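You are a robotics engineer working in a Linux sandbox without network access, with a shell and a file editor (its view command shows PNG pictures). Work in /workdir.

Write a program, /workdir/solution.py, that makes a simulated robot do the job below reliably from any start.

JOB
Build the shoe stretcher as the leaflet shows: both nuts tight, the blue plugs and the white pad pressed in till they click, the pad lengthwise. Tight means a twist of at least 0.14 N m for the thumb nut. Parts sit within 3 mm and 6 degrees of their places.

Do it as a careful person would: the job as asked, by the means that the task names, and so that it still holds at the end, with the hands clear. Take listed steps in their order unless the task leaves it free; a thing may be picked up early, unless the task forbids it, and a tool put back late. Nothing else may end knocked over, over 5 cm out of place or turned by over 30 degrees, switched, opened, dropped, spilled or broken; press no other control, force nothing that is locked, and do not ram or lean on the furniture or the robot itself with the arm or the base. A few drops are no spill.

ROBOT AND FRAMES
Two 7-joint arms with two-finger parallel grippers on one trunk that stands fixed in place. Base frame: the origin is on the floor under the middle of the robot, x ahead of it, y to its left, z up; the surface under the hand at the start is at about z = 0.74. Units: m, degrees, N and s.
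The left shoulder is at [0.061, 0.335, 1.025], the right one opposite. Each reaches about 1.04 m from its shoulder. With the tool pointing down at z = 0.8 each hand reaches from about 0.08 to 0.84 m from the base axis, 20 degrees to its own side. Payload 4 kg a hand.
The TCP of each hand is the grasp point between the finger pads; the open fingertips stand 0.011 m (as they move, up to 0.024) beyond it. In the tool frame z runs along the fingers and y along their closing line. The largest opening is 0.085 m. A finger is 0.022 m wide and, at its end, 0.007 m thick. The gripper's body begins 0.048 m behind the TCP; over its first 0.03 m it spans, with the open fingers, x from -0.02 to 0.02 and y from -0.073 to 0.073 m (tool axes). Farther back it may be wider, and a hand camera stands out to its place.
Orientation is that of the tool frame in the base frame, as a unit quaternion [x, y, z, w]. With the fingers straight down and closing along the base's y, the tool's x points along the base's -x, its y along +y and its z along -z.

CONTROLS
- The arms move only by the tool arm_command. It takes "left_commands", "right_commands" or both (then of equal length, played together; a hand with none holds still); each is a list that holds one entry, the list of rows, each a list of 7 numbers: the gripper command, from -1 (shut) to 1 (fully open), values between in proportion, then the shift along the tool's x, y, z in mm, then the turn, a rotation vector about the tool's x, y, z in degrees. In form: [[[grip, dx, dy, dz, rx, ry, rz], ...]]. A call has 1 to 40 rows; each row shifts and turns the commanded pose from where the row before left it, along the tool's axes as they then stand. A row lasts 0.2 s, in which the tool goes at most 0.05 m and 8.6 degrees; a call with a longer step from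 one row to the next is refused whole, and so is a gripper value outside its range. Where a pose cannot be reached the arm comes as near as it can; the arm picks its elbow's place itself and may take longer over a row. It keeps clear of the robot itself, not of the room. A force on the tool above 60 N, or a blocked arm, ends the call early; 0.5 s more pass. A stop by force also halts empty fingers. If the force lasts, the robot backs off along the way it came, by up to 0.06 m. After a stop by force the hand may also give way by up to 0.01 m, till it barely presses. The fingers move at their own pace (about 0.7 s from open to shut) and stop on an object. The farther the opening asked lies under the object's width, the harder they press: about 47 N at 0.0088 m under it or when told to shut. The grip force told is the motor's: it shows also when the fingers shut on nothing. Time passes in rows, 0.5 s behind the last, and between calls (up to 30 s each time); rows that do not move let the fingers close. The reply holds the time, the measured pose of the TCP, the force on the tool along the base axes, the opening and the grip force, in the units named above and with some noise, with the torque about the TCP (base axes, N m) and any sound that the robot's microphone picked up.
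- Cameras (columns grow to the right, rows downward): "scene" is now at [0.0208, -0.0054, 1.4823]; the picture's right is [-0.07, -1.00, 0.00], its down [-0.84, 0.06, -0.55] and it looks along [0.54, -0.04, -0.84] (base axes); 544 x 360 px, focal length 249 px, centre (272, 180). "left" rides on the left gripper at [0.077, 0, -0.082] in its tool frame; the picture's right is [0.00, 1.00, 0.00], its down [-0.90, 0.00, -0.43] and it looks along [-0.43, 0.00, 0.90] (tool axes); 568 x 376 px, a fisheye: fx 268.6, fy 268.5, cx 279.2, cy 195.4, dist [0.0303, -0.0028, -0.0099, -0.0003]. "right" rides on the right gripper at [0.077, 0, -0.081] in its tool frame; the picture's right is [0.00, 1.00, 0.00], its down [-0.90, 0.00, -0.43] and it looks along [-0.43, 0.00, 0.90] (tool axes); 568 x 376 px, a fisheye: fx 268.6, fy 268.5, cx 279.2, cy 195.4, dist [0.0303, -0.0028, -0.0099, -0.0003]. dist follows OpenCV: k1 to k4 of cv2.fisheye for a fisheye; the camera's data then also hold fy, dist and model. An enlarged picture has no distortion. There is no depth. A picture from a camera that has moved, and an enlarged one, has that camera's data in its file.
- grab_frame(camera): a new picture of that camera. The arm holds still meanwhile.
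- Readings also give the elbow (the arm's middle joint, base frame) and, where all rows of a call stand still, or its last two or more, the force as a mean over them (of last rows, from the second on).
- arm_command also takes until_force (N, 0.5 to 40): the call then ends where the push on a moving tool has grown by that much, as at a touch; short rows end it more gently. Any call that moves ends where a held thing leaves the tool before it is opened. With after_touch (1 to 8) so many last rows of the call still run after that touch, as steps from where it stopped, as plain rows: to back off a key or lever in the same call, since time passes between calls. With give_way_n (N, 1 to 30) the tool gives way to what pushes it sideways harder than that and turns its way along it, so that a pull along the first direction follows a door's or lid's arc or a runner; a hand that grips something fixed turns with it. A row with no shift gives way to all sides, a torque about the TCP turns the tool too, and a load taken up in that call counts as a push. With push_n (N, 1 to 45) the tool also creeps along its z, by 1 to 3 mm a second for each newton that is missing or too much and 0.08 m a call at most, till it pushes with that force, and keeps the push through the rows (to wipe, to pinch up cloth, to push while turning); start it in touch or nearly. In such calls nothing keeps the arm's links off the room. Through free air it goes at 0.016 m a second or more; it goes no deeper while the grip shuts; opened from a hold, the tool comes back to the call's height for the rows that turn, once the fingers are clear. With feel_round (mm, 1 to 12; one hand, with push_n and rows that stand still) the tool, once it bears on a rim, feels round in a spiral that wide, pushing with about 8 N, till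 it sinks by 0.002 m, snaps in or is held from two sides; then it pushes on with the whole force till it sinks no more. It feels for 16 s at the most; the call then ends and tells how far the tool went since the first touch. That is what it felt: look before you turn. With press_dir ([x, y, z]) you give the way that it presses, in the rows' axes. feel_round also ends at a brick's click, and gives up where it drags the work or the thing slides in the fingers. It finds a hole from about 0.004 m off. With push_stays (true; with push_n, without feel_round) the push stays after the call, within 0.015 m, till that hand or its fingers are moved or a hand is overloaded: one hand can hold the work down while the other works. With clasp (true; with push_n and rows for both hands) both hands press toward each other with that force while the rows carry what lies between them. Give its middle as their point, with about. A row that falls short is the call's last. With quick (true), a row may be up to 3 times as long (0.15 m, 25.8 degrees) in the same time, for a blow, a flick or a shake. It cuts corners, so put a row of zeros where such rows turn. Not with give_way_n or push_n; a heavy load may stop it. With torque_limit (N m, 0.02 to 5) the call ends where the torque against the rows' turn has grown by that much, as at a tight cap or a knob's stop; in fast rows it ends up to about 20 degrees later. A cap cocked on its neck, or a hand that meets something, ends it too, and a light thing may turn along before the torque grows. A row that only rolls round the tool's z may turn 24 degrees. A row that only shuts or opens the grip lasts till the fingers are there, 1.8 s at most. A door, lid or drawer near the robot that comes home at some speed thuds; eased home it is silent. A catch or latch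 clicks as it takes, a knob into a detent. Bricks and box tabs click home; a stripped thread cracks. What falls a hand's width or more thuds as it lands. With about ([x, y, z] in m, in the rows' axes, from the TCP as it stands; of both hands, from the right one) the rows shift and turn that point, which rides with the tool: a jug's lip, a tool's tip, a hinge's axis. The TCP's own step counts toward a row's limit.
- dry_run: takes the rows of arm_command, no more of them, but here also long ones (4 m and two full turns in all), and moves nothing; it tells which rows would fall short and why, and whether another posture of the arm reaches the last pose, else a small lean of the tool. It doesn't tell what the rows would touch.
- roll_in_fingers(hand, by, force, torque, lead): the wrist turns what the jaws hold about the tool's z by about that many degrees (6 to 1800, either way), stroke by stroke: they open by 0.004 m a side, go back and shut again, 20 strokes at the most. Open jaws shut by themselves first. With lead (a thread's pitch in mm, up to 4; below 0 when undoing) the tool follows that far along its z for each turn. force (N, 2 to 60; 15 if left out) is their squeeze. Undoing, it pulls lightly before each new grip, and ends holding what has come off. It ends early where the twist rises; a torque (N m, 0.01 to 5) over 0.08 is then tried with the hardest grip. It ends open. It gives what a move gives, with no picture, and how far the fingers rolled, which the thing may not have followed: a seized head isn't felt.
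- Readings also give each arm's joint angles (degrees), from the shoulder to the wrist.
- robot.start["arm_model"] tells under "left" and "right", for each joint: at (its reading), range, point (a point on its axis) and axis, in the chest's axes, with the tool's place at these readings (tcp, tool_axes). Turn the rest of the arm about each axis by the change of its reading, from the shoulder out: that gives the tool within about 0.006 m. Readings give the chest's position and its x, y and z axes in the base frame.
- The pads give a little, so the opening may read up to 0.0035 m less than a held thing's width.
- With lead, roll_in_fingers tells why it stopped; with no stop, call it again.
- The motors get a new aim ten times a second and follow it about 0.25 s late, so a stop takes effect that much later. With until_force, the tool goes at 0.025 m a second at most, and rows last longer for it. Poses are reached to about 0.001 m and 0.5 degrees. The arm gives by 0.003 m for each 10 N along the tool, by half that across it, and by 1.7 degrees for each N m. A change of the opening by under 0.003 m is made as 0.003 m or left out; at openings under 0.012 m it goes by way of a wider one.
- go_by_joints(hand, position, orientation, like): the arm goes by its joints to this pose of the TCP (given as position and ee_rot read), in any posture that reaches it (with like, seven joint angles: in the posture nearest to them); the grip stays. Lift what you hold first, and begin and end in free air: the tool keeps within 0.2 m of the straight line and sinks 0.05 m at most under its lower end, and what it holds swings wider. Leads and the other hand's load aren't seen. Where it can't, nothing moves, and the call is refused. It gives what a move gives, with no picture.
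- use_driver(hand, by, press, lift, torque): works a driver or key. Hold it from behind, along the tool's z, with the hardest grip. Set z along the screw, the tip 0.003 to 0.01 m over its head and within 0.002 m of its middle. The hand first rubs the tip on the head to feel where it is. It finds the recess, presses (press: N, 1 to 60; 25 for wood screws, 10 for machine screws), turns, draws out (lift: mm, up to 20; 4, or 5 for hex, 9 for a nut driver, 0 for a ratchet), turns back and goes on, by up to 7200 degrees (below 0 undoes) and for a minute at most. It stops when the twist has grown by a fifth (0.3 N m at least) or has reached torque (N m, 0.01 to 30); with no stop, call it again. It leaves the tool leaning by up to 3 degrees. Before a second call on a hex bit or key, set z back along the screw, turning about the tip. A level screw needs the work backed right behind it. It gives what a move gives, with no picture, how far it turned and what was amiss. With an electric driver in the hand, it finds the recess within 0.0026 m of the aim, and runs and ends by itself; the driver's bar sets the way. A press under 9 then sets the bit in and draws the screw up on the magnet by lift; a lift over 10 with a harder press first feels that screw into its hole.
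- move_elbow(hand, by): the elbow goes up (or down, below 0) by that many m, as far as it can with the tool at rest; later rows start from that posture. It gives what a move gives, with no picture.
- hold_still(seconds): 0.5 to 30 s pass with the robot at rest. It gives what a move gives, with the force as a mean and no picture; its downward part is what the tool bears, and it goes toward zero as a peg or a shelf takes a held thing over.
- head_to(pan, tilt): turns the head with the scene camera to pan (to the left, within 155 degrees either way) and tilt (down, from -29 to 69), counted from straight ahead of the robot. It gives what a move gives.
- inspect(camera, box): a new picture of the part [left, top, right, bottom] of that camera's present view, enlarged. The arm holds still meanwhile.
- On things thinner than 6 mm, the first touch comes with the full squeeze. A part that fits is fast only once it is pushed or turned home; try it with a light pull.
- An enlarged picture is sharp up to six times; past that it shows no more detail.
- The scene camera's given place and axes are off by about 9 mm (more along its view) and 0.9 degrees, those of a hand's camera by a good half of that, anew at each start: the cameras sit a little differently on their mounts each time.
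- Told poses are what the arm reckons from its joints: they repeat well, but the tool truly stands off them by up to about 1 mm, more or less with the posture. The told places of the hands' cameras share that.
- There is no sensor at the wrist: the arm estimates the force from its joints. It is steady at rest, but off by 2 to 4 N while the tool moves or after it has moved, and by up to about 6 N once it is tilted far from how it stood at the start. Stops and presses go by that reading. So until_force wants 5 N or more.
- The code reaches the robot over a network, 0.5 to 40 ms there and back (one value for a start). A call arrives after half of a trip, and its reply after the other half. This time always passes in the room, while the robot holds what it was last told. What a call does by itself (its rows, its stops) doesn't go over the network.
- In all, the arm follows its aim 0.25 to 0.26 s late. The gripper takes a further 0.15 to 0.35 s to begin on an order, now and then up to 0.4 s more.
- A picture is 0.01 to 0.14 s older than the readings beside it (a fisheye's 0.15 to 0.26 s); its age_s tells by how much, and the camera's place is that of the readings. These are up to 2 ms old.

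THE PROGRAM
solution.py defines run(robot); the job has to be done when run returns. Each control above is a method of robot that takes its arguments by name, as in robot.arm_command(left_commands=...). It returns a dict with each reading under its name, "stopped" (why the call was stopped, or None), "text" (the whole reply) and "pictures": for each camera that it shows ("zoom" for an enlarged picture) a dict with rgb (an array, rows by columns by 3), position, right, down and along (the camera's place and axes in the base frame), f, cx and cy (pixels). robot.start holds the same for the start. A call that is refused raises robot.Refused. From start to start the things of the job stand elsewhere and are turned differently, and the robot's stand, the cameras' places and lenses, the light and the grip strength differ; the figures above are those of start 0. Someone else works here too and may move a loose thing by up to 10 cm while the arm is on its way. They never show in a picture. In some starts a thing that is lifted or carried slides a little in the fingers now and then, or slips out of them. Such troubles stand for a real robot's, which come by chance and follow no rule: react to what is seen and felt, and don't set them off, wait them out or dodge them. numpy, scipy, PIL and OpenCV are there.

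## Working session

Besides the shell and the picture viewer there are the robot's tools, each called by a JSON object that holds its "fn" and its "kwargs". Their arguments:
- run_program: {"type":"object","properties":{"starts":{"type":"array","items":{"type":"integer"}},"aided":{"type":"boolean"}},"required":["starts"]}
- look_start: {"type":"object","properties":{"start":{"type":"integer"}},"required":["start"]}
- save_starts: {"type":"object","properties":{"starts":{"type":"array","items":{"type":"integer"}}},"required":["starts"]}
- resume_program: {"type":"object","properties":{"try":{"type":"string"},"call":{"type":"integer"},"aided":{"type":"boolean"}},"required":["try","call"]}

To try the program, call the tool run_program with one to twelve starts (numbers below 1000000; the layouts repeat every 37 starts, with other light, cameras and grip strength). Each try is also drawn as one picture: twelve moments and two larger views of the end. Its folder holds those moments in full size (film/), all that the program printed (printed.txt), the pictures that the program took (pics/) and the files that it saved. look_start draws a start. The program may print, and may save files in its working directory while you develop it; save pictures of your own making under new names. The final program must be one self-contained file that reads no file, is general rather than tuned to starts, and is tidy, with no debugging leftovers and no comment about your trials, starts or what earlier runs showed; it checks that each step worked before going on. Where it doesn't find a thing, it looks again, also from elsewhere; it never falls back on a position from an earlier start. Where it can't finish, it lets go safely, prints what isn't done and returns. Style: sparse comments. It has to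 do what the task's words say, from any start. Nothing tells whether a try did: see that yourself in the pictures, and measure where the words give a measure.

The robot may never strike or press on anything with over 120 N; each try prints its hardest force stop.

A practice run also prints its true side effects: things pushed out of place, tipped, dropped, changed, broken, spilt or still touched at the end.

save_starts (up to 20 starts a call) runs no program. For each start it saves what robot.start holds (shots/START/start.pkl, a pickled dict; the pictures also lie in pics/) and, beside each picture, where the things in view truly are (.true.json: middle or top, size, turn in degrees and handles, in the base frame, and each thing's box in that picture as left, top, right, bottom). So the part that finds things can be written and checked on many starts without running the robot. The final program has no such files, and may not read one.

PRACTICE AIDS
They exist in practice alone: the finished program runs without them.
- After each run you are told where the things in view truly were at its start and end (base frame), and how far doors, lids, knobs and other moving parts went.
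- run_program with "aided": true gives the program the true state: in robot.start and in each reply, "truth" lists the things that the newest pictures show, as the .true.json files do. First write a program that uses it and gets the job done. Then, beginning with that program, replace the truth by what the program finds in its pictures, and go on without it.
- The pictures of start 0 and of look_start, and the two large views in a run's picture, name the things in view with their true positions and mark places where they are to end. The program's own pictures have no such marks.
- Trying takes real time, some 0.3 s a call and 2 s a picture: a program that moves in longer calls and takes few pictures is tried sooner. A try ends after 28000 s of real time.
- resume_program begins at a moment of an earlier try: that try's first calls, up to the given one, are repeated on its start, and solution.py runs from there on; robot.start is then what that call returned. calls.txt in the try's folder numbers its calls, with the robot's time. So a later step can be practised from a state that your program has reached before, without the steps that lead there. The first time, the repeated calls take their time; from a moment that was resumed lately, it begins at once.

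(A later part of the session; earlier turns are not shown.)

```bash
cd /workdir && cat src/g_plan.py
```

```text
# ---------------------------------------------------------------- planning

# A grip, in the part's frame: the point between the pads, the closing line, the width, and how far the tips reach past the point.
Grip = collections.namedtuple("Grip", "point axis width depth")
Grasp = collections.namedtuple("Grasp", "cost hand thing pose hold width use")
Step = collections.namedtuple("Step", "shape seat entry")

# The grip by which a part is fitted, from above.
FITTING_GRIP = {BAR: Grip((STUD_X, 0, 42), Y, 54, 20), SPINDLE: Grip((-25, 0, 0), Y, 8, 8), HEEL: Grip((2, 0, 27), Y, 55.7, 10),
                LEFT_TOE: Grip((58, 3.5, 17), Y, 39, 6), RIGHT_TOE: Grip((58, -3.5, 17), Y, 39, 6),
                SPACER: Grip((0, 0, 6.5), Y, 16, 5.5), PLATE: Grip((0, 0, 4.3), X, 22, 3.7), NUT: Grip((0, 0, 9), Y, 21.5, 7),
                PLUG: Grip((0, 0, 6), Y, 16, 4.5), PAD: Grip((0, 0, 6), Y, 19, 3.7)}

# A part that lies the wrong way up is turned over by passing it from one of these grips to the other hand.
GIVING_GRIPS = {PLUG: [Grip((0, 0, -12), Y, 5, 10.5)], PAD: [Grip((0, 0, -12), axis, 5, 10.5) for axis in (X, Y)],
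                NUT: [Grip((0, 0, -8), Y, 14, 11.3)],
                **{toe: [Grip((x, y * side, 17), axis, 34.3, 9) for x in (4, 111) for axis, y in ((Y, 1.3), (Z, -4))]
                   for toe, side in zip(TOES, (1, -1))}}
TAKING_GRIP = FITTING_GRIP | {NUT: FITTING_GRIP[NUT]._replace(depth=3.5)}

# These serve only to carry a part to a better place.
SPARE_GRIPS = {SPINDLE: [Grip((x, 0, 0), Y, 8, 6) for x in (-55, 10, 45)], HEEL: [Grip((-2.5, 0, 22), X, 58, 6), Grip((0, 0, 23), Z, 46, 5)],
               PLATE: [Grip((0, 0, 4.3), Y, 70, 3.7)], PLUG: [Grip((0, 0, 4), Y, 16, 6), Grip((0, 0, 2), Z, 22, 6)],
               PAD: [Grip((0, 0, 4), X, 34, 5), Grip((0, 0, 4), Y, 19, 5)], SPACER: [Grip((0, 0, 4), Z, 8, 5)], NUT: [Grip((0, 0, 6), Z, 12, 5)]}
PUSH_FITS = PLUG, PAD

# The leaflet's steps: where each part sits on the bar, and how far above that it first meets its pins.
TOE_SEATS = {side: shift(STUD_X, STUD_Y * side, DECK) for side in (1, -1)}
STEPS = ([Step(SPINDLE, shift(-15.5, 0, 15), 14), Step(HEEL, shift(-75, 0, DECK), 24)]
         + [Step(shape, TOE_SEATS[side], STUD_TOP - DECK) for shape, side in zip(TOES, (1, -1))]
         + [Step(SPACER, shift(STUD_X, STUD_Y * side, 38), 24) for side in (1, -1)] + [Step(PLATE, shift(STUD_X, 0, 46), 16)]
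         + [Step(NUT, shift(STUD_X, STUD_Y * side, 51), 11) for side in (1, -1)]
         + [Step(shape, TOE_SEATS[side] @ shift(*SOCKETS[side][k], 34), 9)
            for shape, side, k in ((PLUG, 1, 0), (PLUG, 1, 1), (PLUG, -1, 1), (PAD, -1, 0))])
FOOTPRINT = np.concatenate([grid(range(-190, 50, 30), (-25, 25), [0]), grid(range(50, 211, 32), (-45, 0, 45), [0])])

# Where a hand can keep the work from turning: the place on the bar, the way outward, and the opening.
STEADYING_PLACES = (((-72, 0, 28), -1, 64), ((185, 26, 31), 1, 43))

BOX_MARGINS = np.array([0] * 6 + [3] * 6 + [4, 8, 8, 12, 12])


def box_gaps(T, width, points):
    """How far the points stay from each box of a hand at pose T."""
    boxes, points = gripper_boxes(width), apply(inv(T), points)
    points = points[(abs(points - [30, 0, -150]) < [125, 130, 230]).all(1)]
    outside = np.maximum(np.maximum(boxes[:, None, 0] - points, points - boxes[:, None, 1]), 0)
    return np.sqrt(np.square(outside).sum(2).min(1, initial=50.0 ** 2))


def hand_cloud(T, width):
    return apply(T, np.concatenate([grid(*(np.linspace(a, b, int((b - a) / (5 if high[2] > -40 else 12)) + 2) for a, b in zip(low, high)))
                                    for low, high in gripper_boxes(width)]))


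class Obstacles:
    def __init__(self, world, left_out=(), extra=()):
        self.world = world
        self.points = np.concatenate([np.zeros((1, 3)), *(thing.cloud for thing in world.others(*left_out)), *extra])

    def tree(self):
        return cKDTree(self.points)

    def clearance(self, hand, T, width):
        """How far a hand keeps from the things, the table and the wall along the table's right edge."""
        corners = apply(T, np.array([grid(*box.T) for box in gripper_boxes(width)]))
        gaps = box_gaps(T, width, self.points)
        gaps[2:] = np.minimum(gaps[2:], 3 * (corners[2:, :, 2].min(1) - TABLE - BOX_MARGINS[2:] / 2))
        outermost = min(corners[..., 1].min() + 20, outer_elbow(T) - 20 if hand.name == "right" else 0)
        return min((gaps - BOX_MARGINS).min(), outermost - self.world.table.min_bound[1])

    def load_clearance(self, shape, T):
        points = apply(T, shape.cloud[::3])
        return min(self.tree.query(points, distance_upper_bound=50)[0].min(), 1.5 * (points[:, 2].min() - TABLE))


def floor_room(world, left_out):
    """A function that tells how far points on the table are from all things and from where the stretcher will stand."""
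    points = [thing.cloud for thing in world.others(*left_out)]
    points += [apply(bar.pose, FOOTPRINT) for bar in world.all(BAR) if bar.seat is not None]
    tree = cKDTree(np.unique((np.concatenate(points)[:, :2] / 5).round(), axis=0) * 5)
    return lambda spots: np.minimum(tree.query(spots[..., :2])[0], world.inside_table(spots) - 45)


def tool_on(grip, down, aside=0.0, depth=None):
    """The tool's pose in the part's frame for a grip made along `down`."""
    return frame(grip.point, grip.axis, down) @ shift(aside, 0, (depth or grip.depth) - fingertip(grip.width))


def fitting_hold(shape, grips=FITTING_GRIP):
    return inv(tool_on(grips[shape], -Z))


def reach_down(grip, height, lean):
    """How far aside and how deep a leaning finger can cover a point at this height, or None."""
    sin, cos = abs(np.sin(np.radians(lean))), np.cos(np.radians(lean))
    for edge in (11, 8, 6, 4):
        depth = min(grip.depth, (height - edge * sin) / cos)
        if depth >= min(0.8 * grip.depth, 0.45 * edge):
            return -np.sign(lean) * (11 - edge), depth
    return None


def grasps(hands, thing):
    """All reachable grasps of a lying thing, each with its use: to fit it, to pass it on or only to carry it."""
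    shape, floor, upright = thing.shape, max(thing.corners[:, 2].min(), TABLE - 0.5), thing.pose[2, 2] > 0.9
    grips = [(grip, "carry" if upright else "pass", (1, -1)) for grip in GIVING_GRIPS.get(shape, [])]
    grips += [(grip, "carry", (1, -1)) for grip in SPARE_GRIPS.get(shape, [])]
    if shape not in PUSH_FITS or upright:
        grips += [(FITTING_GRIP[shape], "fit" if upright else "carry", [1]), (FITTING_GRIP[shape], "carry", [-1] * (len(shape.spins) == 1))]
    for (grip, use, signs), spin in itertools.product(grips, shape.spins):
        pose = thing.pose @ turn(Z, spin)
        up, on_stem = pose[2, :3], grip.point[2] < 0
        if abs(up @ grip.axis) > 0.5 or (spin and grip.axis[2]):
            continue
        leans = [0] if on_stem else (0, 10, -10, 20, -20, 30, -30, 40, -40, 48, -48)
        for sign, lean, tilt in itertools.product(signs, leans, (0, 5, -5, 10, -10, 15, -15)):
            drop = abs(np.sin(np.radians(tilt))) * (grip.width + 12) + abs(up @ grip.axis) * (grip.width / 2 + 14)
            if not (place := reach_down(grip, apply(pose, grip.point)[2] - floor - 0.7 - drop, lean)):
                continue
            down = apply(turn(grip.axis * sign, -lean), unit(grip.axis * (up @ grip.axis) - up))
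            square = tool_on(grip._replace(axis=grip.axis * sign), down, *place)
            tool = turned(square, np.array(grip.point), square[:3, 0], [tilt])[0]
            # A tilted grasp stays tilted, unless the part is round about that axis.
            true = tilt == 0 or shape is SPINDLE or (on_stem and abs(up[2]) < 0.2 and shape is not PAD)
            T, hold = pose @ tool, inv(turn(Z, spin) @ (square if true else tool))
            for hand in hands:
                cost = max(strain(hand.name, T), strain(hand.name, shift(0, 0, 110) @ T)) + abs(lean) / 8 + abs(tilt) / 1.5 + 5 * (on_stem and not true)
                if cost < np.inf:
                    yield Grasp(cost, hand, thing, T, hold, grip.width, use if true and lean == 0 else "carry")


def approach_room(obstacles, grasp):
    """The best spare opening for a grasp, and what the tightness of the place costs."""
    for room, tightness in ((14, 0), (9, 2), (5, 6)):
        opening = min(grasp.width + room, OPEN)
        if min(obstacles.clearance(grasp.hand, grasp.pose @ shift(0, 0, -back), opening) - back / 15 for back in (0, 25, 50)) > room / 4:
            return room, tightness
    return 0, np.inf


def cheapest(options, extra_cost, limit=400):
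    """The option with the least first item plus extra cost, which is only worked out where it can matter."""
    best, lowest = None, np.inf
    for option in sorted(options, key=lambda option: option[0])[:limit]:
        if option[0] >= lowest:
            break
        cost = option[0] + extra_cost(option)
        if cost < lowest:
            best, lowest = option, cost
    return best


def stretch(hand, points):
    """A rough cost for working with the tool pointing down over these points."""
    span = np.linalg.norm((points - shoulder(hand))[..., :2], axis=-1)
    return np.where((span < 695) & (span > 290), (np.maximum(span - 600, 0) / 60) ** 2, np.inf)


def flat_poses(xs, ys, yaws):
    spins = np.array([turn(Z, yaw) for yaw in yaws])
    return (np.array([shift(*spot) for spot in grid(xs, ys, [TABLE])])[:, None] @ spins).reshape(-1, 4, 4)


def apply_all(poses, points):
    return np.einsum("nij,kj->nki", poses[:, :3, :3], points) + poses[:, None, :3, 3]


def building_sites(world, bar):
    """Poses for the bar with room for the whole stretcher in reach of both hands, the best first."""
    poses = np.concatenate([[bar.pose], flat_poses(range(330, 660, 15), range(-250, 251, 25), range(0, 360, 10))])
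    room = floor_room(world, [bar])(apply_all(poses, FOOTPRINT)).min(1)
    cost = np.where(room > 8, (np.maximum(60 - room, 0) / 12) ** 2, np.inf)
    cost += np.linalg.norm(poses[:, :3, 3] - bar.centre, axis=1) / 300 - poses[:, :3, 0] @ bar.pose[:3, 0]
    cost += 12 * poses[:, 0, 0] ** 2
    cost[0] -= 4
    for step in STEPS:
        spots = apply_all(poses, [apply(step.seat, FITTING_GRIP[step.shape].point)])[:, 0]
        side = sum(thing.centre[1] for thing in world.all(step.shape)) * (-1 if step.shape in PUSH_FITS else 1)
        cost += np.minimum(*(stretch(hand, spots) + 4 * (side * SIDE[hand] < 0) for hand in HANDS))
    return [poses[k] for k in np.argsort(cost)[:12] if cost[k] < np.inf]


def next_rest(shape, hold):
    """The most usual way of lying into which a hand that leans about its closing line can put a part: its rank and its spin."""
    options = [(rank, up @ hold[2, :3], spin) for rank, rest in enumerate(shape.rests) for spin in shape.spins
               for up in [(rest @ turn(Z, spin))[2, :3]] if abs(up @ hold[1, :3]) < 0.35 and (rank or shape is not SPINDLE)]
    return min((option for option in options if option[1] < -0.55), default=(None, 0, 0))[::2]


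def resting_places(world, thing, carrier, takers, rest):
    """Free places to which the carrier can bring a part for one of the takers, the best first."""
    poses = flat_poses(range(360, 700, 30), range(-510, 511, 30), range(0, 360, 30)) @ rest
    box = grid(*zip(thing.shape.corners.min(0), thing.shape.centre, thing.shape.corners.max(0)))
    room = floor_room(world, [thing])(apply_all(poses, box[::2])).min(1)
    centres = apply_all(poses, [thing.shape.centre])[:, 0]
    cost = np.where(room > 20, (np.maximum(65 - room, 0) / 15) ** 2, np.inf) + np.linalg.norm(centres - thing.centre, axis=1) / 150
    cost += np.maximum(world.table.min_bound[1] + 250 - centres[:, 1], 0) / 20
    # A part that is still to be turned over is best left with its top to one side, the way the hands lean best.
    cost += 3 * abs(poses[:, 0, :3] @ thing.shape.rests[0][2, :3])
    cost += np.min([stretch(hand.name, centres) for hand in takers], 0).clip(0, 30) + stretch(carrier.name, centres) / 4
    cost -= np.einsum("nij,ij->n", poses[:, :3, :3], thing.pose[:3, :3]) / 10
    return [poses[k] for k in np.argsort(cost)[:100] if cost[k] < np.inf]


def first_place(hand, hold, width, places, obstacles):
    """The first of the places where this hand can let go, raised as far as leaning fingers need."""
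    pads = np.concatenate([grid(*box.T) for box in gripper_boxes(width)[:2]])
    for place in places:
        place = shift(0, 0, max(TABLE + 0.5 - apply(place @ inv(hold), pads)[:, 2].min(), 0)) @ place
        T = place @ inv(hold)
        if T[2, 2] < -0.55 and max(strain(hand.name, T), strain(hand.name, shift(0, 0, 110) @ T)) < 8:
            if obstacles.clearance(hand, T, min(width + 14, OPEN)) > 4:
                return place
    return None


def freeing_push(world, hands, thing):
    """A push with the shut fingers that gets a hemmed-in part into the open: the hand and its first and last pose, or None."""
    room, others, everything = floor_room(world, [thing]), Obstacles(world, [thing]), Obstacles(world)
    cloud, options = thing.cloud[::5], []
    for bearing, length in itertools.product(heading(thing.pose[:3, 0]) + np.arange(0, 360, 15), (35, 70)):
        way = apply(turn(Z, bearing), X)
        rubbing = [np.mean(others.tree.query(cloud + way * far, distance_upper_bound=9)[0] < 5) for far in np.linspace(0, length, 6)]
        gain = np.minimum(room(cloud + way * length), 40).mean() - np.minimum(room(cloud), 40).mean() - 100 * (max(rubbing) - rubbing[0])
        behind = thing.centre + way * (((cloud - thing.centre) @ way).min() - 20)
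        for hand, yaw, lean in itertools.product(hands, range(0, 360, 90), (0, 20, 35)):
            T = shift(*behind[:2], cloud[:, 2].min() + 2 + lean / 5) @ turn(Y, -lean) @ pointing_down(fingertip(0) * Z, bearing + yaw)
            U = shift(*way * length) @ T
            if gain > 1 and room(behind) > 6:
                options.append((max(strain(hand.name, T), strain(hand.name, U)) + lean / 5 + 3 * (yaw % 180 == 0) - gain, hand, T, U))

    def blocked(option):
        _, hand, T, U = option
        gaps = [everything.clearance(hand, T @ shift(0, 0, -back), 0) for back in (0, 25, 50)]
        return 0 if min(gaps + [others.clearance(hand, pose, 0) for pose in between(T, U, 15, 8)]) > 3 else np.inf

    best = cheapest(options, blocked)
    return best and best[1:]


def steadying_pose(world, helpers, seat):
    """Which hand can stand astride an end of the work while the nut on this seat is turned, its pose and its opening."""
    bar, options = world.all(BAR)[0].pose, []
    for helper, (point, outward, opening), lean in itertools.product(helpers, STEADYING_PLACES, (20, 28, 36)):
        T = bar @ frame(point, -Y * outward, apply(turn(Y, lean * outward), -Z)) @ shift(0, 0, 4 - fingertip(opening))
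        crossing = -(T[1, 3] - (bar @ seat)[1, 3]) * SIDE[helper.name]
        cost = max(strain(helper.name, T), strain(helper.name, shift(0, 0, 70) @ T)) + crossing / 30 + abs(lean - 28) / 8
        if crossing < 30:
            options.append((cost + 6 * helpers.index(helper), helper, T, opening))
    obstacles = Obstacles(world, world.work)
    best = cheapest(options, lambda option: 0 if obstacles.clearance(*option[1:]) > 4 else np.inf)
    if not best:
        raise Trouble("the stretcher cannot be steadied")
    return best[1:]


def meeting(world, giver, taker):
    """Tool poses for passing the giver's load to the taker, and the part's turn about its axis in the taker's grip."""
    shape, side = giver.load.shape, SIDE[giver.name]
    middle = np.array([480, max(world.table.min_bound[1] + 770, 0), TABLE])
    spots = middle + grid(range(-60, 121, 30), range(-60, 91, 30), [0])
    room = np.minimum(floor_room(world, [giver.load])(spots), 90)
    spot = spots[np.argmax(room - np.linalg.norm(spots - middle, axis=1) / 4)]
    obstacles, options = Obstacles(world, [giver.load]), []
    for spin in shape.spins:
        across = giver.hold @ turn(Z, spin) @ inv(fitting_hold(shape, TAKING_GRIP))
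        gaps = box_gaps(across, TAKING_GRIP[shape].width + 12, hand_cloud(np.eye(4), giver.width)) - BOX_MARGINS
        if gaps[2:].min() < 2 or gaps[:2].min() < 0.5:
            continue
        for place, height, lean, bearing, roll in itertools.product((spot, middle), (90, 150), (0, 25, 45, 65, 90), (0, -25, 25), range(0, 360, 45)):
            T = turn(Z, bearing) @ turn(X, -side * lean) @ pointing_down([0, 0, 0], roll)
            T = shift(*place + height * Z - apply(T @ giver.hold, shape.centre)) @ T
            U = T @ across
            if U[2, 2] < 0.2 and U[1, 2] * side > 0.3 and min(T[2, 0], U[2, 0]) > -0.75:
                cost = strain(giver.name, T) + strain(taker.name, U) + height / 50 - 2 * U[2, 0] + 2 * (place is middle)
                options.append((cost + 2 * max(T[1, 2], U[1, 2]), T, U, spin))

    def unfit(option):
        poses = [(hand, T @ shift(0, 0, back)) for hand, T in zip((giver, taker), option[1:3]) for back in (0, -70)]
        free = obstacles.load_clearance(shape, option[1] @ giver.hold) > 25
        return 0 if free and all(strain(hand.name, T) < 12 and obstacles.clearance(hand, T, 60) > 15 for hand, T in poses) else np.inf

    best = cheapest(options, unfit)
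    if not best:
        raise Trouble(f"the {shape.name} cannot be passed on")
    return best[1:]


def route(hand, goal, obstacles):
    """Poses that take the hand and its load to goal, no higher than needed."""
    start, options = hand.pose, []
    width = max(hand.width, hand.opening)

    def clearance(T):
        room = obstacles.clearance(hand, T, width)
        return min(room, obstacles.load_clearance(hand.load.shape, T @ hand.hold)) if hand.load else room

    for pull, height in itertools.product((0, 90, 200), (65, 95, 125, 165, 230, 340)):
        ends = [shift(*unit((shoulder(hand.name) - T[:3, 3]) * [1, 0.3, 0]) * pull * (T[0, 3] > 600)) @ T for T in (start, goal)]
        A, B = (shift(0, 0, max(TABLE + height - T[2, 3], 0)) @ T for T in ends)
        if strain(hand.name, B) == np.inf:
            continue
        up, over, down = between(start, A, 30, 8), hand.arc(A, B), between(B, goal, 30, 8)
        awkward = np.mean([strain(hand.name, T) == np.inf for T in over])
        worst = min(clearance(T) + max(0, 16 - min(gap(T, start)[0], gap(T, goal)[0]) / 3) for T in over)
        worst = min([worst] + [clearance(T) + 14 for T in up + down])
        options.append((min(worst - 15, 8 - 3 * awkward) if awkward else worst, up + [A] * (len(up) > 1) + over + [B] * (len(down) > 1) + down))
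        if options[-1][0] > 16:
            break
    worst, poses = max(options, key=lambda option: option[0], default=(0, None))
    if worst < 5:
        raise Trouble(f"the {hand.name} hand has no free way")
    return poses
```

```bash
cd /workdir && sed -n 1,340p src/h_job.py
```

```text
# ---------------------------------------------------------------- the job

SNUG, TIGHT = 0.07, 0.35
TRIES = 20

# How high a plug or the pad stands in its socket before it clicks.
PROUD = 4.0

# Shifts of the aim, in the tool's frame, with which a part is offered to its pins.
OFFERS = [(0, 0)] + [(x * sign, y * sign) for x, y in ((1.3, 0), (0.7, 1.2), (-0.7, 1.2), (2.6, 0), (2, 1.2), (-2, 1.2)) for sign in (1, -1)]

# Where the fingertips push a part home, and their opening.
PRESSING = {SPINDLE: ((-25, 0, 4), 0), HEEL: ((2, 0, 46), 0), LEFT_TOE: ((24, 0, 34), 0), RIGHT_TOE: ((24, 0, 34), 0),
            SPACER: ((0, 0, 8), 11), PLATE: ((0, 0, 4.8), 0), PLUG: ((0, 0, 13), 0), PAD: ((0, 0, 14.5), 0)}


def camera_over(hand, target, distance, yaw, slant=0.0):
    """The tool pose that puts the camera this far from target, looking down or slanted outward."""
    return pointing_down(target, yaw) @ turn(Y, 25.5 + slant) @ CAMERA_AXES @ shift(0, 0, -distance) @ inv(hand.mount)


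def look_ahead(hand, shape, pose):
    """A picture, in the tool's frame, of a part between or before the fingers."""
    centre = apply(pose, shape.centre)
    return hand.shoot_ahead(centre, shape.radius + 10) if shape.radius < 50 else hand.shoot_ahead([25, 0, centre[2]], 70)


class Builder:
    def __init__(self, robot):
        self.robot, self.world = robot, World()
        self.hands = [Hand(robot, name) for name in HANDS]
        self.searches, self.attempt = 0, 1
        self.offers, self.chance = itertools.cycle(OFFERS), np.random.default_rng(0)

    @property
    def bar(self):
        return self.world.all(BAR)[0]

    def other(self, hand):
        return self.hands[hand is self.hands[0]]

    # ---- moving

    def go(self, hand, goal):
        """Follow a free way toward goal; tells whether the hand got there."""
        other = self.other(hand)
        if hand.follow(route(hand, goal, Obstacles(self.world, [hand.load], [hand_cloud(other.pose, other.width)])), 3):
            hand.stuck = True
            raise Trouble(f"the {hand.name} arm was stopped on its way")
        dbg('   travel',hand.name,delta(goal,hand.pose),hand.reading('joint angles').round(),best_posture(hand.name,goal).round())
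        return np.less(gap(hand.pose, goal), (4, 2)).all()

    def travel(self, hand, goal, alone=True):
        for _ in range(2):
            if alone:
                self.park(self.other(hand))
            if self.go(hand, goal) or (np.less(gap(hand.pose, goal), (12, 5)).all() and self.go(hand, goal)):
                return
            hand.stuck = True
            if not alone:
                break
        raise Trouble(f"the {hand.name} arm fell short")

    def untwist(self, hand):
        other, place = self.other(hand), [500, 200 * SIDE[hand.name], TABLE + 230]
        if gap(other.pose, other.home)[0] > 40:
            self.go(other, other.upright(other.home[:3, 3]) if other.twisted else other.home)
        self.go(hand, hand.upright(place))
        dbg('   >> untwist',hand.name,hand.twisted)
        if hand.twisted:
            hand.repose(pointing_down(place, 0))

    def park(self, hand):
        for either in reversed(self.hands):
            if either.twisted:
                self.untwist(either)
        if gap(hand.pose, hand.home)[0] > 40:
            self.travel(hand, hand.home, alone=False)

    def withdraw(self):
        """Get both hands clear of whatever they touch, keeping their loads."""
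        for hand in sorted(self.hands, key=lambda hand: bool(hand.load)):
            if gap(hand.pose, hand.home)[0] > 40 and hand.level < TABLE + 200:
                if hand.load:
                    hand.rise(np.clip(TABLE + 110 - hand.level, 0, 70), 5, 1)
                else:
                    hand.release(5)
                    hand.move(hand.pose @ shift(0, 0, -55), 10, 1)

    # ---- looking

    def survey(self, aside=0 * X):
        """Wide pictures of the whole table."""
        views = []
        for hand in self.hands:
            home = shift(0, 0, 130) @ hand.home
            raised = shift(0, 0, max(home[2, 3] - hand.level, 0)) @ hand.pose
            hand.opening = OPEN
            hand.follow(between(hand.pose, raised, 40, 8) + hand.arc(raised, home))
        for hand in self.hands:
            for x, y, slant in ((730, 440, 0), (730, 150, 0), (450, 150, -15), (450, 440, -15)):
                target = aside + [x, y * SIDE[hand.name], TABLE]
                hand.follow(hand.arc(hand.pose, camera_over(hand, target, 450, 0, slant), 45), 3)
                if hand.mount is hand.told_mount:
                    hand.find_mount()
                views.append(hand.shoot(target, 292))
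            for view in views[-4:]:
                view.camera = view.tool @ hand.mount
        return views

    def view_from(self, target, aside):
        """Bring a camera high over a place, this far aside; returns its hand."""
        obstacles = Obstacles(self.world)
        options = [(strain(hand.name, T) + abs(slant) / 5 + gap(hand.pose, T)[0] / 100 - target[1] * SIDE[hand.name] / 50, hand, T)
                   for hand, yaw, slant in itertools.product(self.hands, (0, 30, -30), (-30, -15, 0, 15, 30, 45))
                   for T in [camera_over(hand, target + aside, 380, yaw, slant)]]
        best = cheapest(options, lambda option: 0 if obstacles.clearance(*option[1:], OPEN) > 20 else np.inf)
        if not best:
            raise Trouble("no hand can look there")
        _, hand, T = best
        hand.opening = OPEN
        self.travel(hand, T)
        return hand

    def look_around(self, target, radius):
        """Two pictures of a place, each time from elsewhere."""
        aside = apply(turn(Z, 70 * self.searches), X)
        return [self.view_from(target, aside * far).shoot(target, radius) for far in (70, -70)]

    def search(self):
        """Look where things were last seen, and all over the table if a part is still missing; then look closer at what was found."""
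        self.searches += 1
        known, places = list(self.world.things), list(self.world.last_seen)
        for k, place in enumerate(places):
            if all(np.linalg.norm(place - other) > 80 for other in places[:k]):
                self.world.update(self.look_around(place, 220))
        if set(self.world.missing()) - set(FIXTURES):
            for hand in self.hands:
                self.park(hand)
            self.world.update(self.survey(apply(turn(Z, 70 * self.searches), X) * [25, 60, 0]))
        self.world.last_seen = []
        for thing in self.world.others(*known):
            if thing.shape not in FIXTURES:
                self.world.confirm(thing, self.look_around(thing.centre, thing.shape.radius + 30), close=True, least=0.35)
        dbg('searched; missing',[s.name for s in self.world.missing()])

    def look_at(self, hand, thing):
        """Measure a lying thing from close by, and in case of doubt from a second place as well."""
        def shoot():
            return hand.shoot(thing.centre if thing.shape.radius < 100 else apply(hand.pose, [30, 0, 70]), min(thing.shape.radius + 16, 130))

        views = [shoot()]
        if thing.height > 3 or (thing.shape is not BAR and 0.25 < self.world.refit(thing, views)[1] < CERTAIN):
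            obstacles = Obstacles(self.world)
            options = [(strain(hand.name, T), T) for T in (hand.pose @ shift(x, y, -15) for x, y in grid((-30, -10), (-35, 35)))]
            if aside := cheapest(options, lambda option: 0 if obstacles.clearance(hand, option[1], hand.width) > 15 else np.inf):
                hand.move(aside[1], 15, 3)
                views.append(shoot())
        if not self.world.confirm(thing, views, close=True, least=0.5):
            raise Trouble(f"the {thing.shape.name} is not where it was")

    def measure_hold(self, hand):
        """Measure how the load sits in the fingers; returns by how much it has tilted."""
        shape, before = hand.load.shape, hand.hold
        view = look_ahead(hand, shape, before)
        if shape.small and in_sight(shape, before, view) < 0.3:
            return 0.0
        outline, pivot = outline_of(shape, plain=shape.small), np.array([0, 0, fingertip(hand.width) - 5])
        kept = refine(outline, [view], before, (1.5, 0.5, 0.5 if shape.small else 0.03, 0.1, 0.1, 3), (4, 2, 1, 0.7, 0.5), pivot)
        slid = best_fit(outline, [view], turned(before, pivot, Y, range(-24, 25, 4)), grid(range(-9, 10), [0], range(0, 10)),
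                        0.7, (3, 0.5, 0.3, 0.3, 6, 2), pivot=pivot)
        dbg('hold',shape.name,view.n,'kept',delta(hand.hold,kept[0],pivot),round(kept[1],2),'slid',delta(hand.hold,slid[0],pivot),round(slid[1],2))
        hold, share = slid if slid[1] > kept[1] + 0.18 else kept
        if share > 0.4:
            hand.hold = hold
            hand.load.pose = hand.pose @ hold
        return angle(before[:3, 2], hand.hold[:3, 2])

    def measure_work(self, hand, step):
        """Measure the stretcher around a seat. The toe halves have play, so for a socket only its own half counts."""
        self.world.put_work(self.bar.pose)
        target = apply(self.bar.pose, step.seat[:3, 3] * [1, 0.3, 1] + step.entry * Z / 2)
        view = hand.shoot(target, 130 if step.shape is SPINDLE else 60)
        parts = [part for part in self.world.work if (part.seat is not step.seat or part.fast)
                 and (step.shape not in PUSH_FITS or part.seat[1, 3] * step.seat[1, 3] > 0)]
        T, share = best_fit(outline_of_work(parts, self.world.others(*parts)), [view], turned(self.bar.pose, target, Z, (-3, -1.5, 0, 1.5, 3)),
                            grid(range(-7, 8), range(-7, 8), [0]), 1, (3, 3, 0.1, 0.02, 0.02, 2), 2, target)
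        dbg('work',view.n,delta(self.bar.pose,T,target),round(share,2))
        if share < 0.75:
            if not self.world.find_work([hand.shoot(target, 400)]):
                raise Trouble("the bar is not where it was", self.bar)
            if share < 0.4 or gap(T @ step.seat, self.bar.pose @ step.seat)[0] > 5:
                return view
        self.world.put_work(T)
        return view

    def measure_height(self, hand, step):
        """How far above its seat the part of this step sits."""
        thing = self.world.on_seat(step.seat)
        view = self.measure_work(hand, step)
        outline = outline_of(step.shape, self.world.others(thing), step.shape.small or step.shape is SPINDLE)
        low, high = (best_fit(outline, [view], [shift(0, 0, z) @ thing.pose for z in heights], np.zeros((1, 3)), 1, (0.3, 0.3, 0.5, 0.3, 0.3, 1.5))
                     for heights in ([0], np.arange(4, step.entry + 2, 2)))
        dbg('height',view.n,delta(thing.pose,low[0]),round(low[1],2),delta(thing.pose,high[0])[2],round(high[1],2))
        T, share = high if high[1] > low[1] + (0.15 if thing.fast else 0.05) else low
        if share > 0.5:
            return (T - thing.pose)[2, 3]
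        if thing.fast:
            return 0.0
        thing.seat = None
        raise Trouble(f"the {step.shape.name} is not in its place", thing)

    # ---- taking and putting down

    def pick(self, grasp):
        hand, thing = grasp.hand, grasp.thing
        hand.opening = min(grasp.width + 30, OPEN)
        self.travel(hand, grasp.pose @ shift(0, 0, -65 if thing.shape is BAR else -50))
        before = thing.pose
        self.look_at(hand, thing)
        if gap(before, thing.pose)[1] > 30 or angle(before[2, :3], thing.pose[2, :3]) > 12:
            raise Trouble(f"the {thing.shape.name} lies otherwise than thought")
        grasp = grasp._replace(pose=thing.pose @ inv(before) @ grasp.pose)
        room, tightness = approach_room(Obstacles(self.world, [thing]), grasp)
        if tightness == np.inf:
            raise Trouble(f"the {thing.shape.name} is hemmed in", thing)
        hand.opening = min(grasp.width + room, OPEN)
        hand.move(grasp.pose @ shift(0, 0, -48), settle=2)
        hand.move(grasp.pose, 5, 2, until_force=9)
        dbg('pick',hand.name,thing.shape.name,thing.centre,'lean',angle(grasp.pose[:3,2],-Z).round(),grasp.use,room,delta(grasp.pose,hand.pose),hand.reply['stopped'])
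        if gap(hand.pose, grasp.pose)[0] > 2.5:
            raise Trouble(f"the fingers met something over the {thing.shape.name}", thing)
        hand.grasp(thing, grasp.pose, grasp.hold, grasp.width)
        hand.rise(60 if self.world.work and np.linalg.norm((thing.centre - self.bar.centre)[:2]) < 140 else 25, 10)

    def put_down(self, hand, places):
        thing, obstacles = hand.load, Obstacles(self.world, [hand.load])
        place = first_place(hand, hand.hold, hand.width, places, obstacles)
        if place is None:
            raise Trouble(f"there is no place for the {thing.shape.name}")
        self.travel(hand, shift(0, 0, 20) @ place @ inv(hand.hold))
        self.measure_hold(hand)
        hand.move(shift(0, 0, -0.5) @ place @ inv(hand.hold), 3, 1, until_force=9)
        hand.release(14)
        hand.move(hand.pose @ shift(0, 0, -55), 20)

    def put_aside(self, hand, takers):
        shape = hand.load.shape
        rank, spin = next_rest(shape, hand.hold)
        rest = shape.lying_on(hand.hold[2, :3]) if rank is None else shape.rests[rank] @ turn(Z, spin)
        self.put_down(hand, resting_places(self.world, hand.load, hand, takers, rest))

    def push(self, hand, first, last):
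        hand.opening = 0
        self.travel(hand, first @ shift(0, 0, -55))
        if not hand.move(first, 5, 1, until_force=9):
            hand.move(last, 5, 1, until_force=9)
        dbg('pick-push',hand.name,first[:3,3],delta(first,hand.pose),hand.reply['stopped'])
        hand.move(hand.pose @ shift(0, 0, -55), 10)

    def plan_grasp(self, things, fitters, places):
        """The best grasp of one of these things that gets it to a fitter, or else to a better place or way of lying."""
        shape, obstacles = things[0].shape, {thing: Obstacles(self.world, [thing]) for thing in things}
        options = []
        for grasp in (grasp for thing in things for grasp in grasps(self.hands, thing)):
            cost = grasp.cost + self.chance.uniform(0, 3 * max(self.attempt - 2, 0))
            if grasp.use == "pass" and shape not in PUSH_FITS:
                options.append(grasp._replace(cost=cost + 20))
            elif grasp.use != "carry" and (grasp.hand if grasp.use == "fit" else self.other(grasp.hand)) in fitters:
                options.append(grasp._replace(cost=cost))
            else:
                options.append(grasp._replace(cost=cost + 12, use="carry"))

        @functools.cache
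        def places_for(thing, hand, rank, spin):
            return [] if rank is None else places(thing, hand, rest=shape.rests[rank] @ turn(Z, spin))

        def extra_cost(grasp):
            cost = approach_room(obstacles[grasp.thing], grasp)[1]
            if cost < np.inf and grasp.use == "carry":
                rank, spin = next_rest(shape, grasp.hold)
                place = first_place(grasp.hand, grasp.hold, grasp.width, places_for(grasp.thing, grasp.hand, rank, spin), obstacles[grasp.thing])
                return np.inf if place is None else cost + 15 * rank
            return cost

        grasp = cheapest(options, extra_cost)
        if not grasp:
            if self.attempt > 1 and (push := freeing_push(self.world, self.hands, things[0])):
                self.push(*push)
            raise Trouble(f"no grasp reaches the {shape.name}", things[0])
        return grasp

    def seat_poses(self, hand, step, hold):
        """The ways a hand can bring a part so held onto its seat, as (cost, seat)."""
        for spin in step.shape.spins:
            seat = step.seat @ turn(Z, spin)
            T = self.bar.pose @ seat @ inv(hold)
            cost = max(strain(hand.name, T), strain(hand.name, shift(0, 0, step.entry + 35) @ T))
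            if cost < np.inf:
                yield cost + 2 * (T[:3, 0] @ self.bar.pose[:3, 0]), seat

    def fetch(self, step):
        """Get a part for this step into a hand that can fit it."""
        shape = step.shape
        fitters = [hand for hand in self.hands if any(self.seat_poses(hand, step, fitting_hold(shape)))]
        takers = [self.other(hand) for hand in fitters] if shape in PUSH_FITS else fitters
        if not self.world.loose(shape):
            raise Trouble(f"the {shape.name} was not found")
        for _ in range(5):
            grasp = self.plan_grasp(self.world.loose(shape), fitters, functools.partial(resting_places, self.world, takers=takers))
            self.pick(grasp)
            hand = self.pass_over(grasp.hand) if grasp.use == "pass" else grasp.hand
            if grasp.use == "fit" or (grasp.use == "pass" and shape in PUSH_FITS):
                return hand
            self.put_aside(hand, takers)
        raise Trouble(f"the {shape.name} cannot be taken the right way")

    def pass_over(self, giver):
        taker, thing, shape = self.other(giver), giver.load, giver.load.shape
        width, hold = TAKING_GRIP[shape].width, fitting_hold(shape, TAKING_GRIP)
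        T, _, spin = meeting(self.world, giver, taker)
        self.travel(giver, T)
        self.measure_hold(giver)
        thing.pose = thing.pose @ turn(Z, spin)
        taker.opening = width + 30
        self.travel(taker, thing.pose @ inv(hold) @ shift(0, 0, -70), alone=False)
        taker.move(thing.pose @ inv(hold) @ shift(0, 0, -22 if shape.small else -35), 15, 3)
        expected = inv(taker.pose) @ thing.pose
        fingers = Shape("fingers", None, [block(*box.T) for box in gripper_boxes(giver.width)[:6]])
        outline = outline_of(shape, [Thing(fingers, inv(taker.pose) @ giver.pose)], shape.small)
        poses = turned(expected, expected[:3, 3], Z, [0] if shape.spins is ROUND else range(-12, 13, 3))
        seen, share = best_fit(outline, [look_ahead(taker, shape, expected)], poses, grid(range(-7, 8), range(-7, 8), [0]), 0.7,
                               (0.7, 0.7, 0.7, 0.3, 0.3, 0.3 if shape.spins is ROUND else 3))
        dbg('pass',_N[0],delta(expected,seen),round(share,2),T[:3,2].round(1),taker.pose[:3,2].round(1))
        if share < 0.45:
            raise Trouble(f"the {shape.name} has turned in the fingers")
        goal = taker.pose @ seen @ inv(hold)
        taker.opening = width + 12
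        taker.move(goal @ shift(0, 0, (inv(goal) @ taker.pose)[2, 3]), settle=1)
        taker.move(goal, 4, 2, until_force=9)
```

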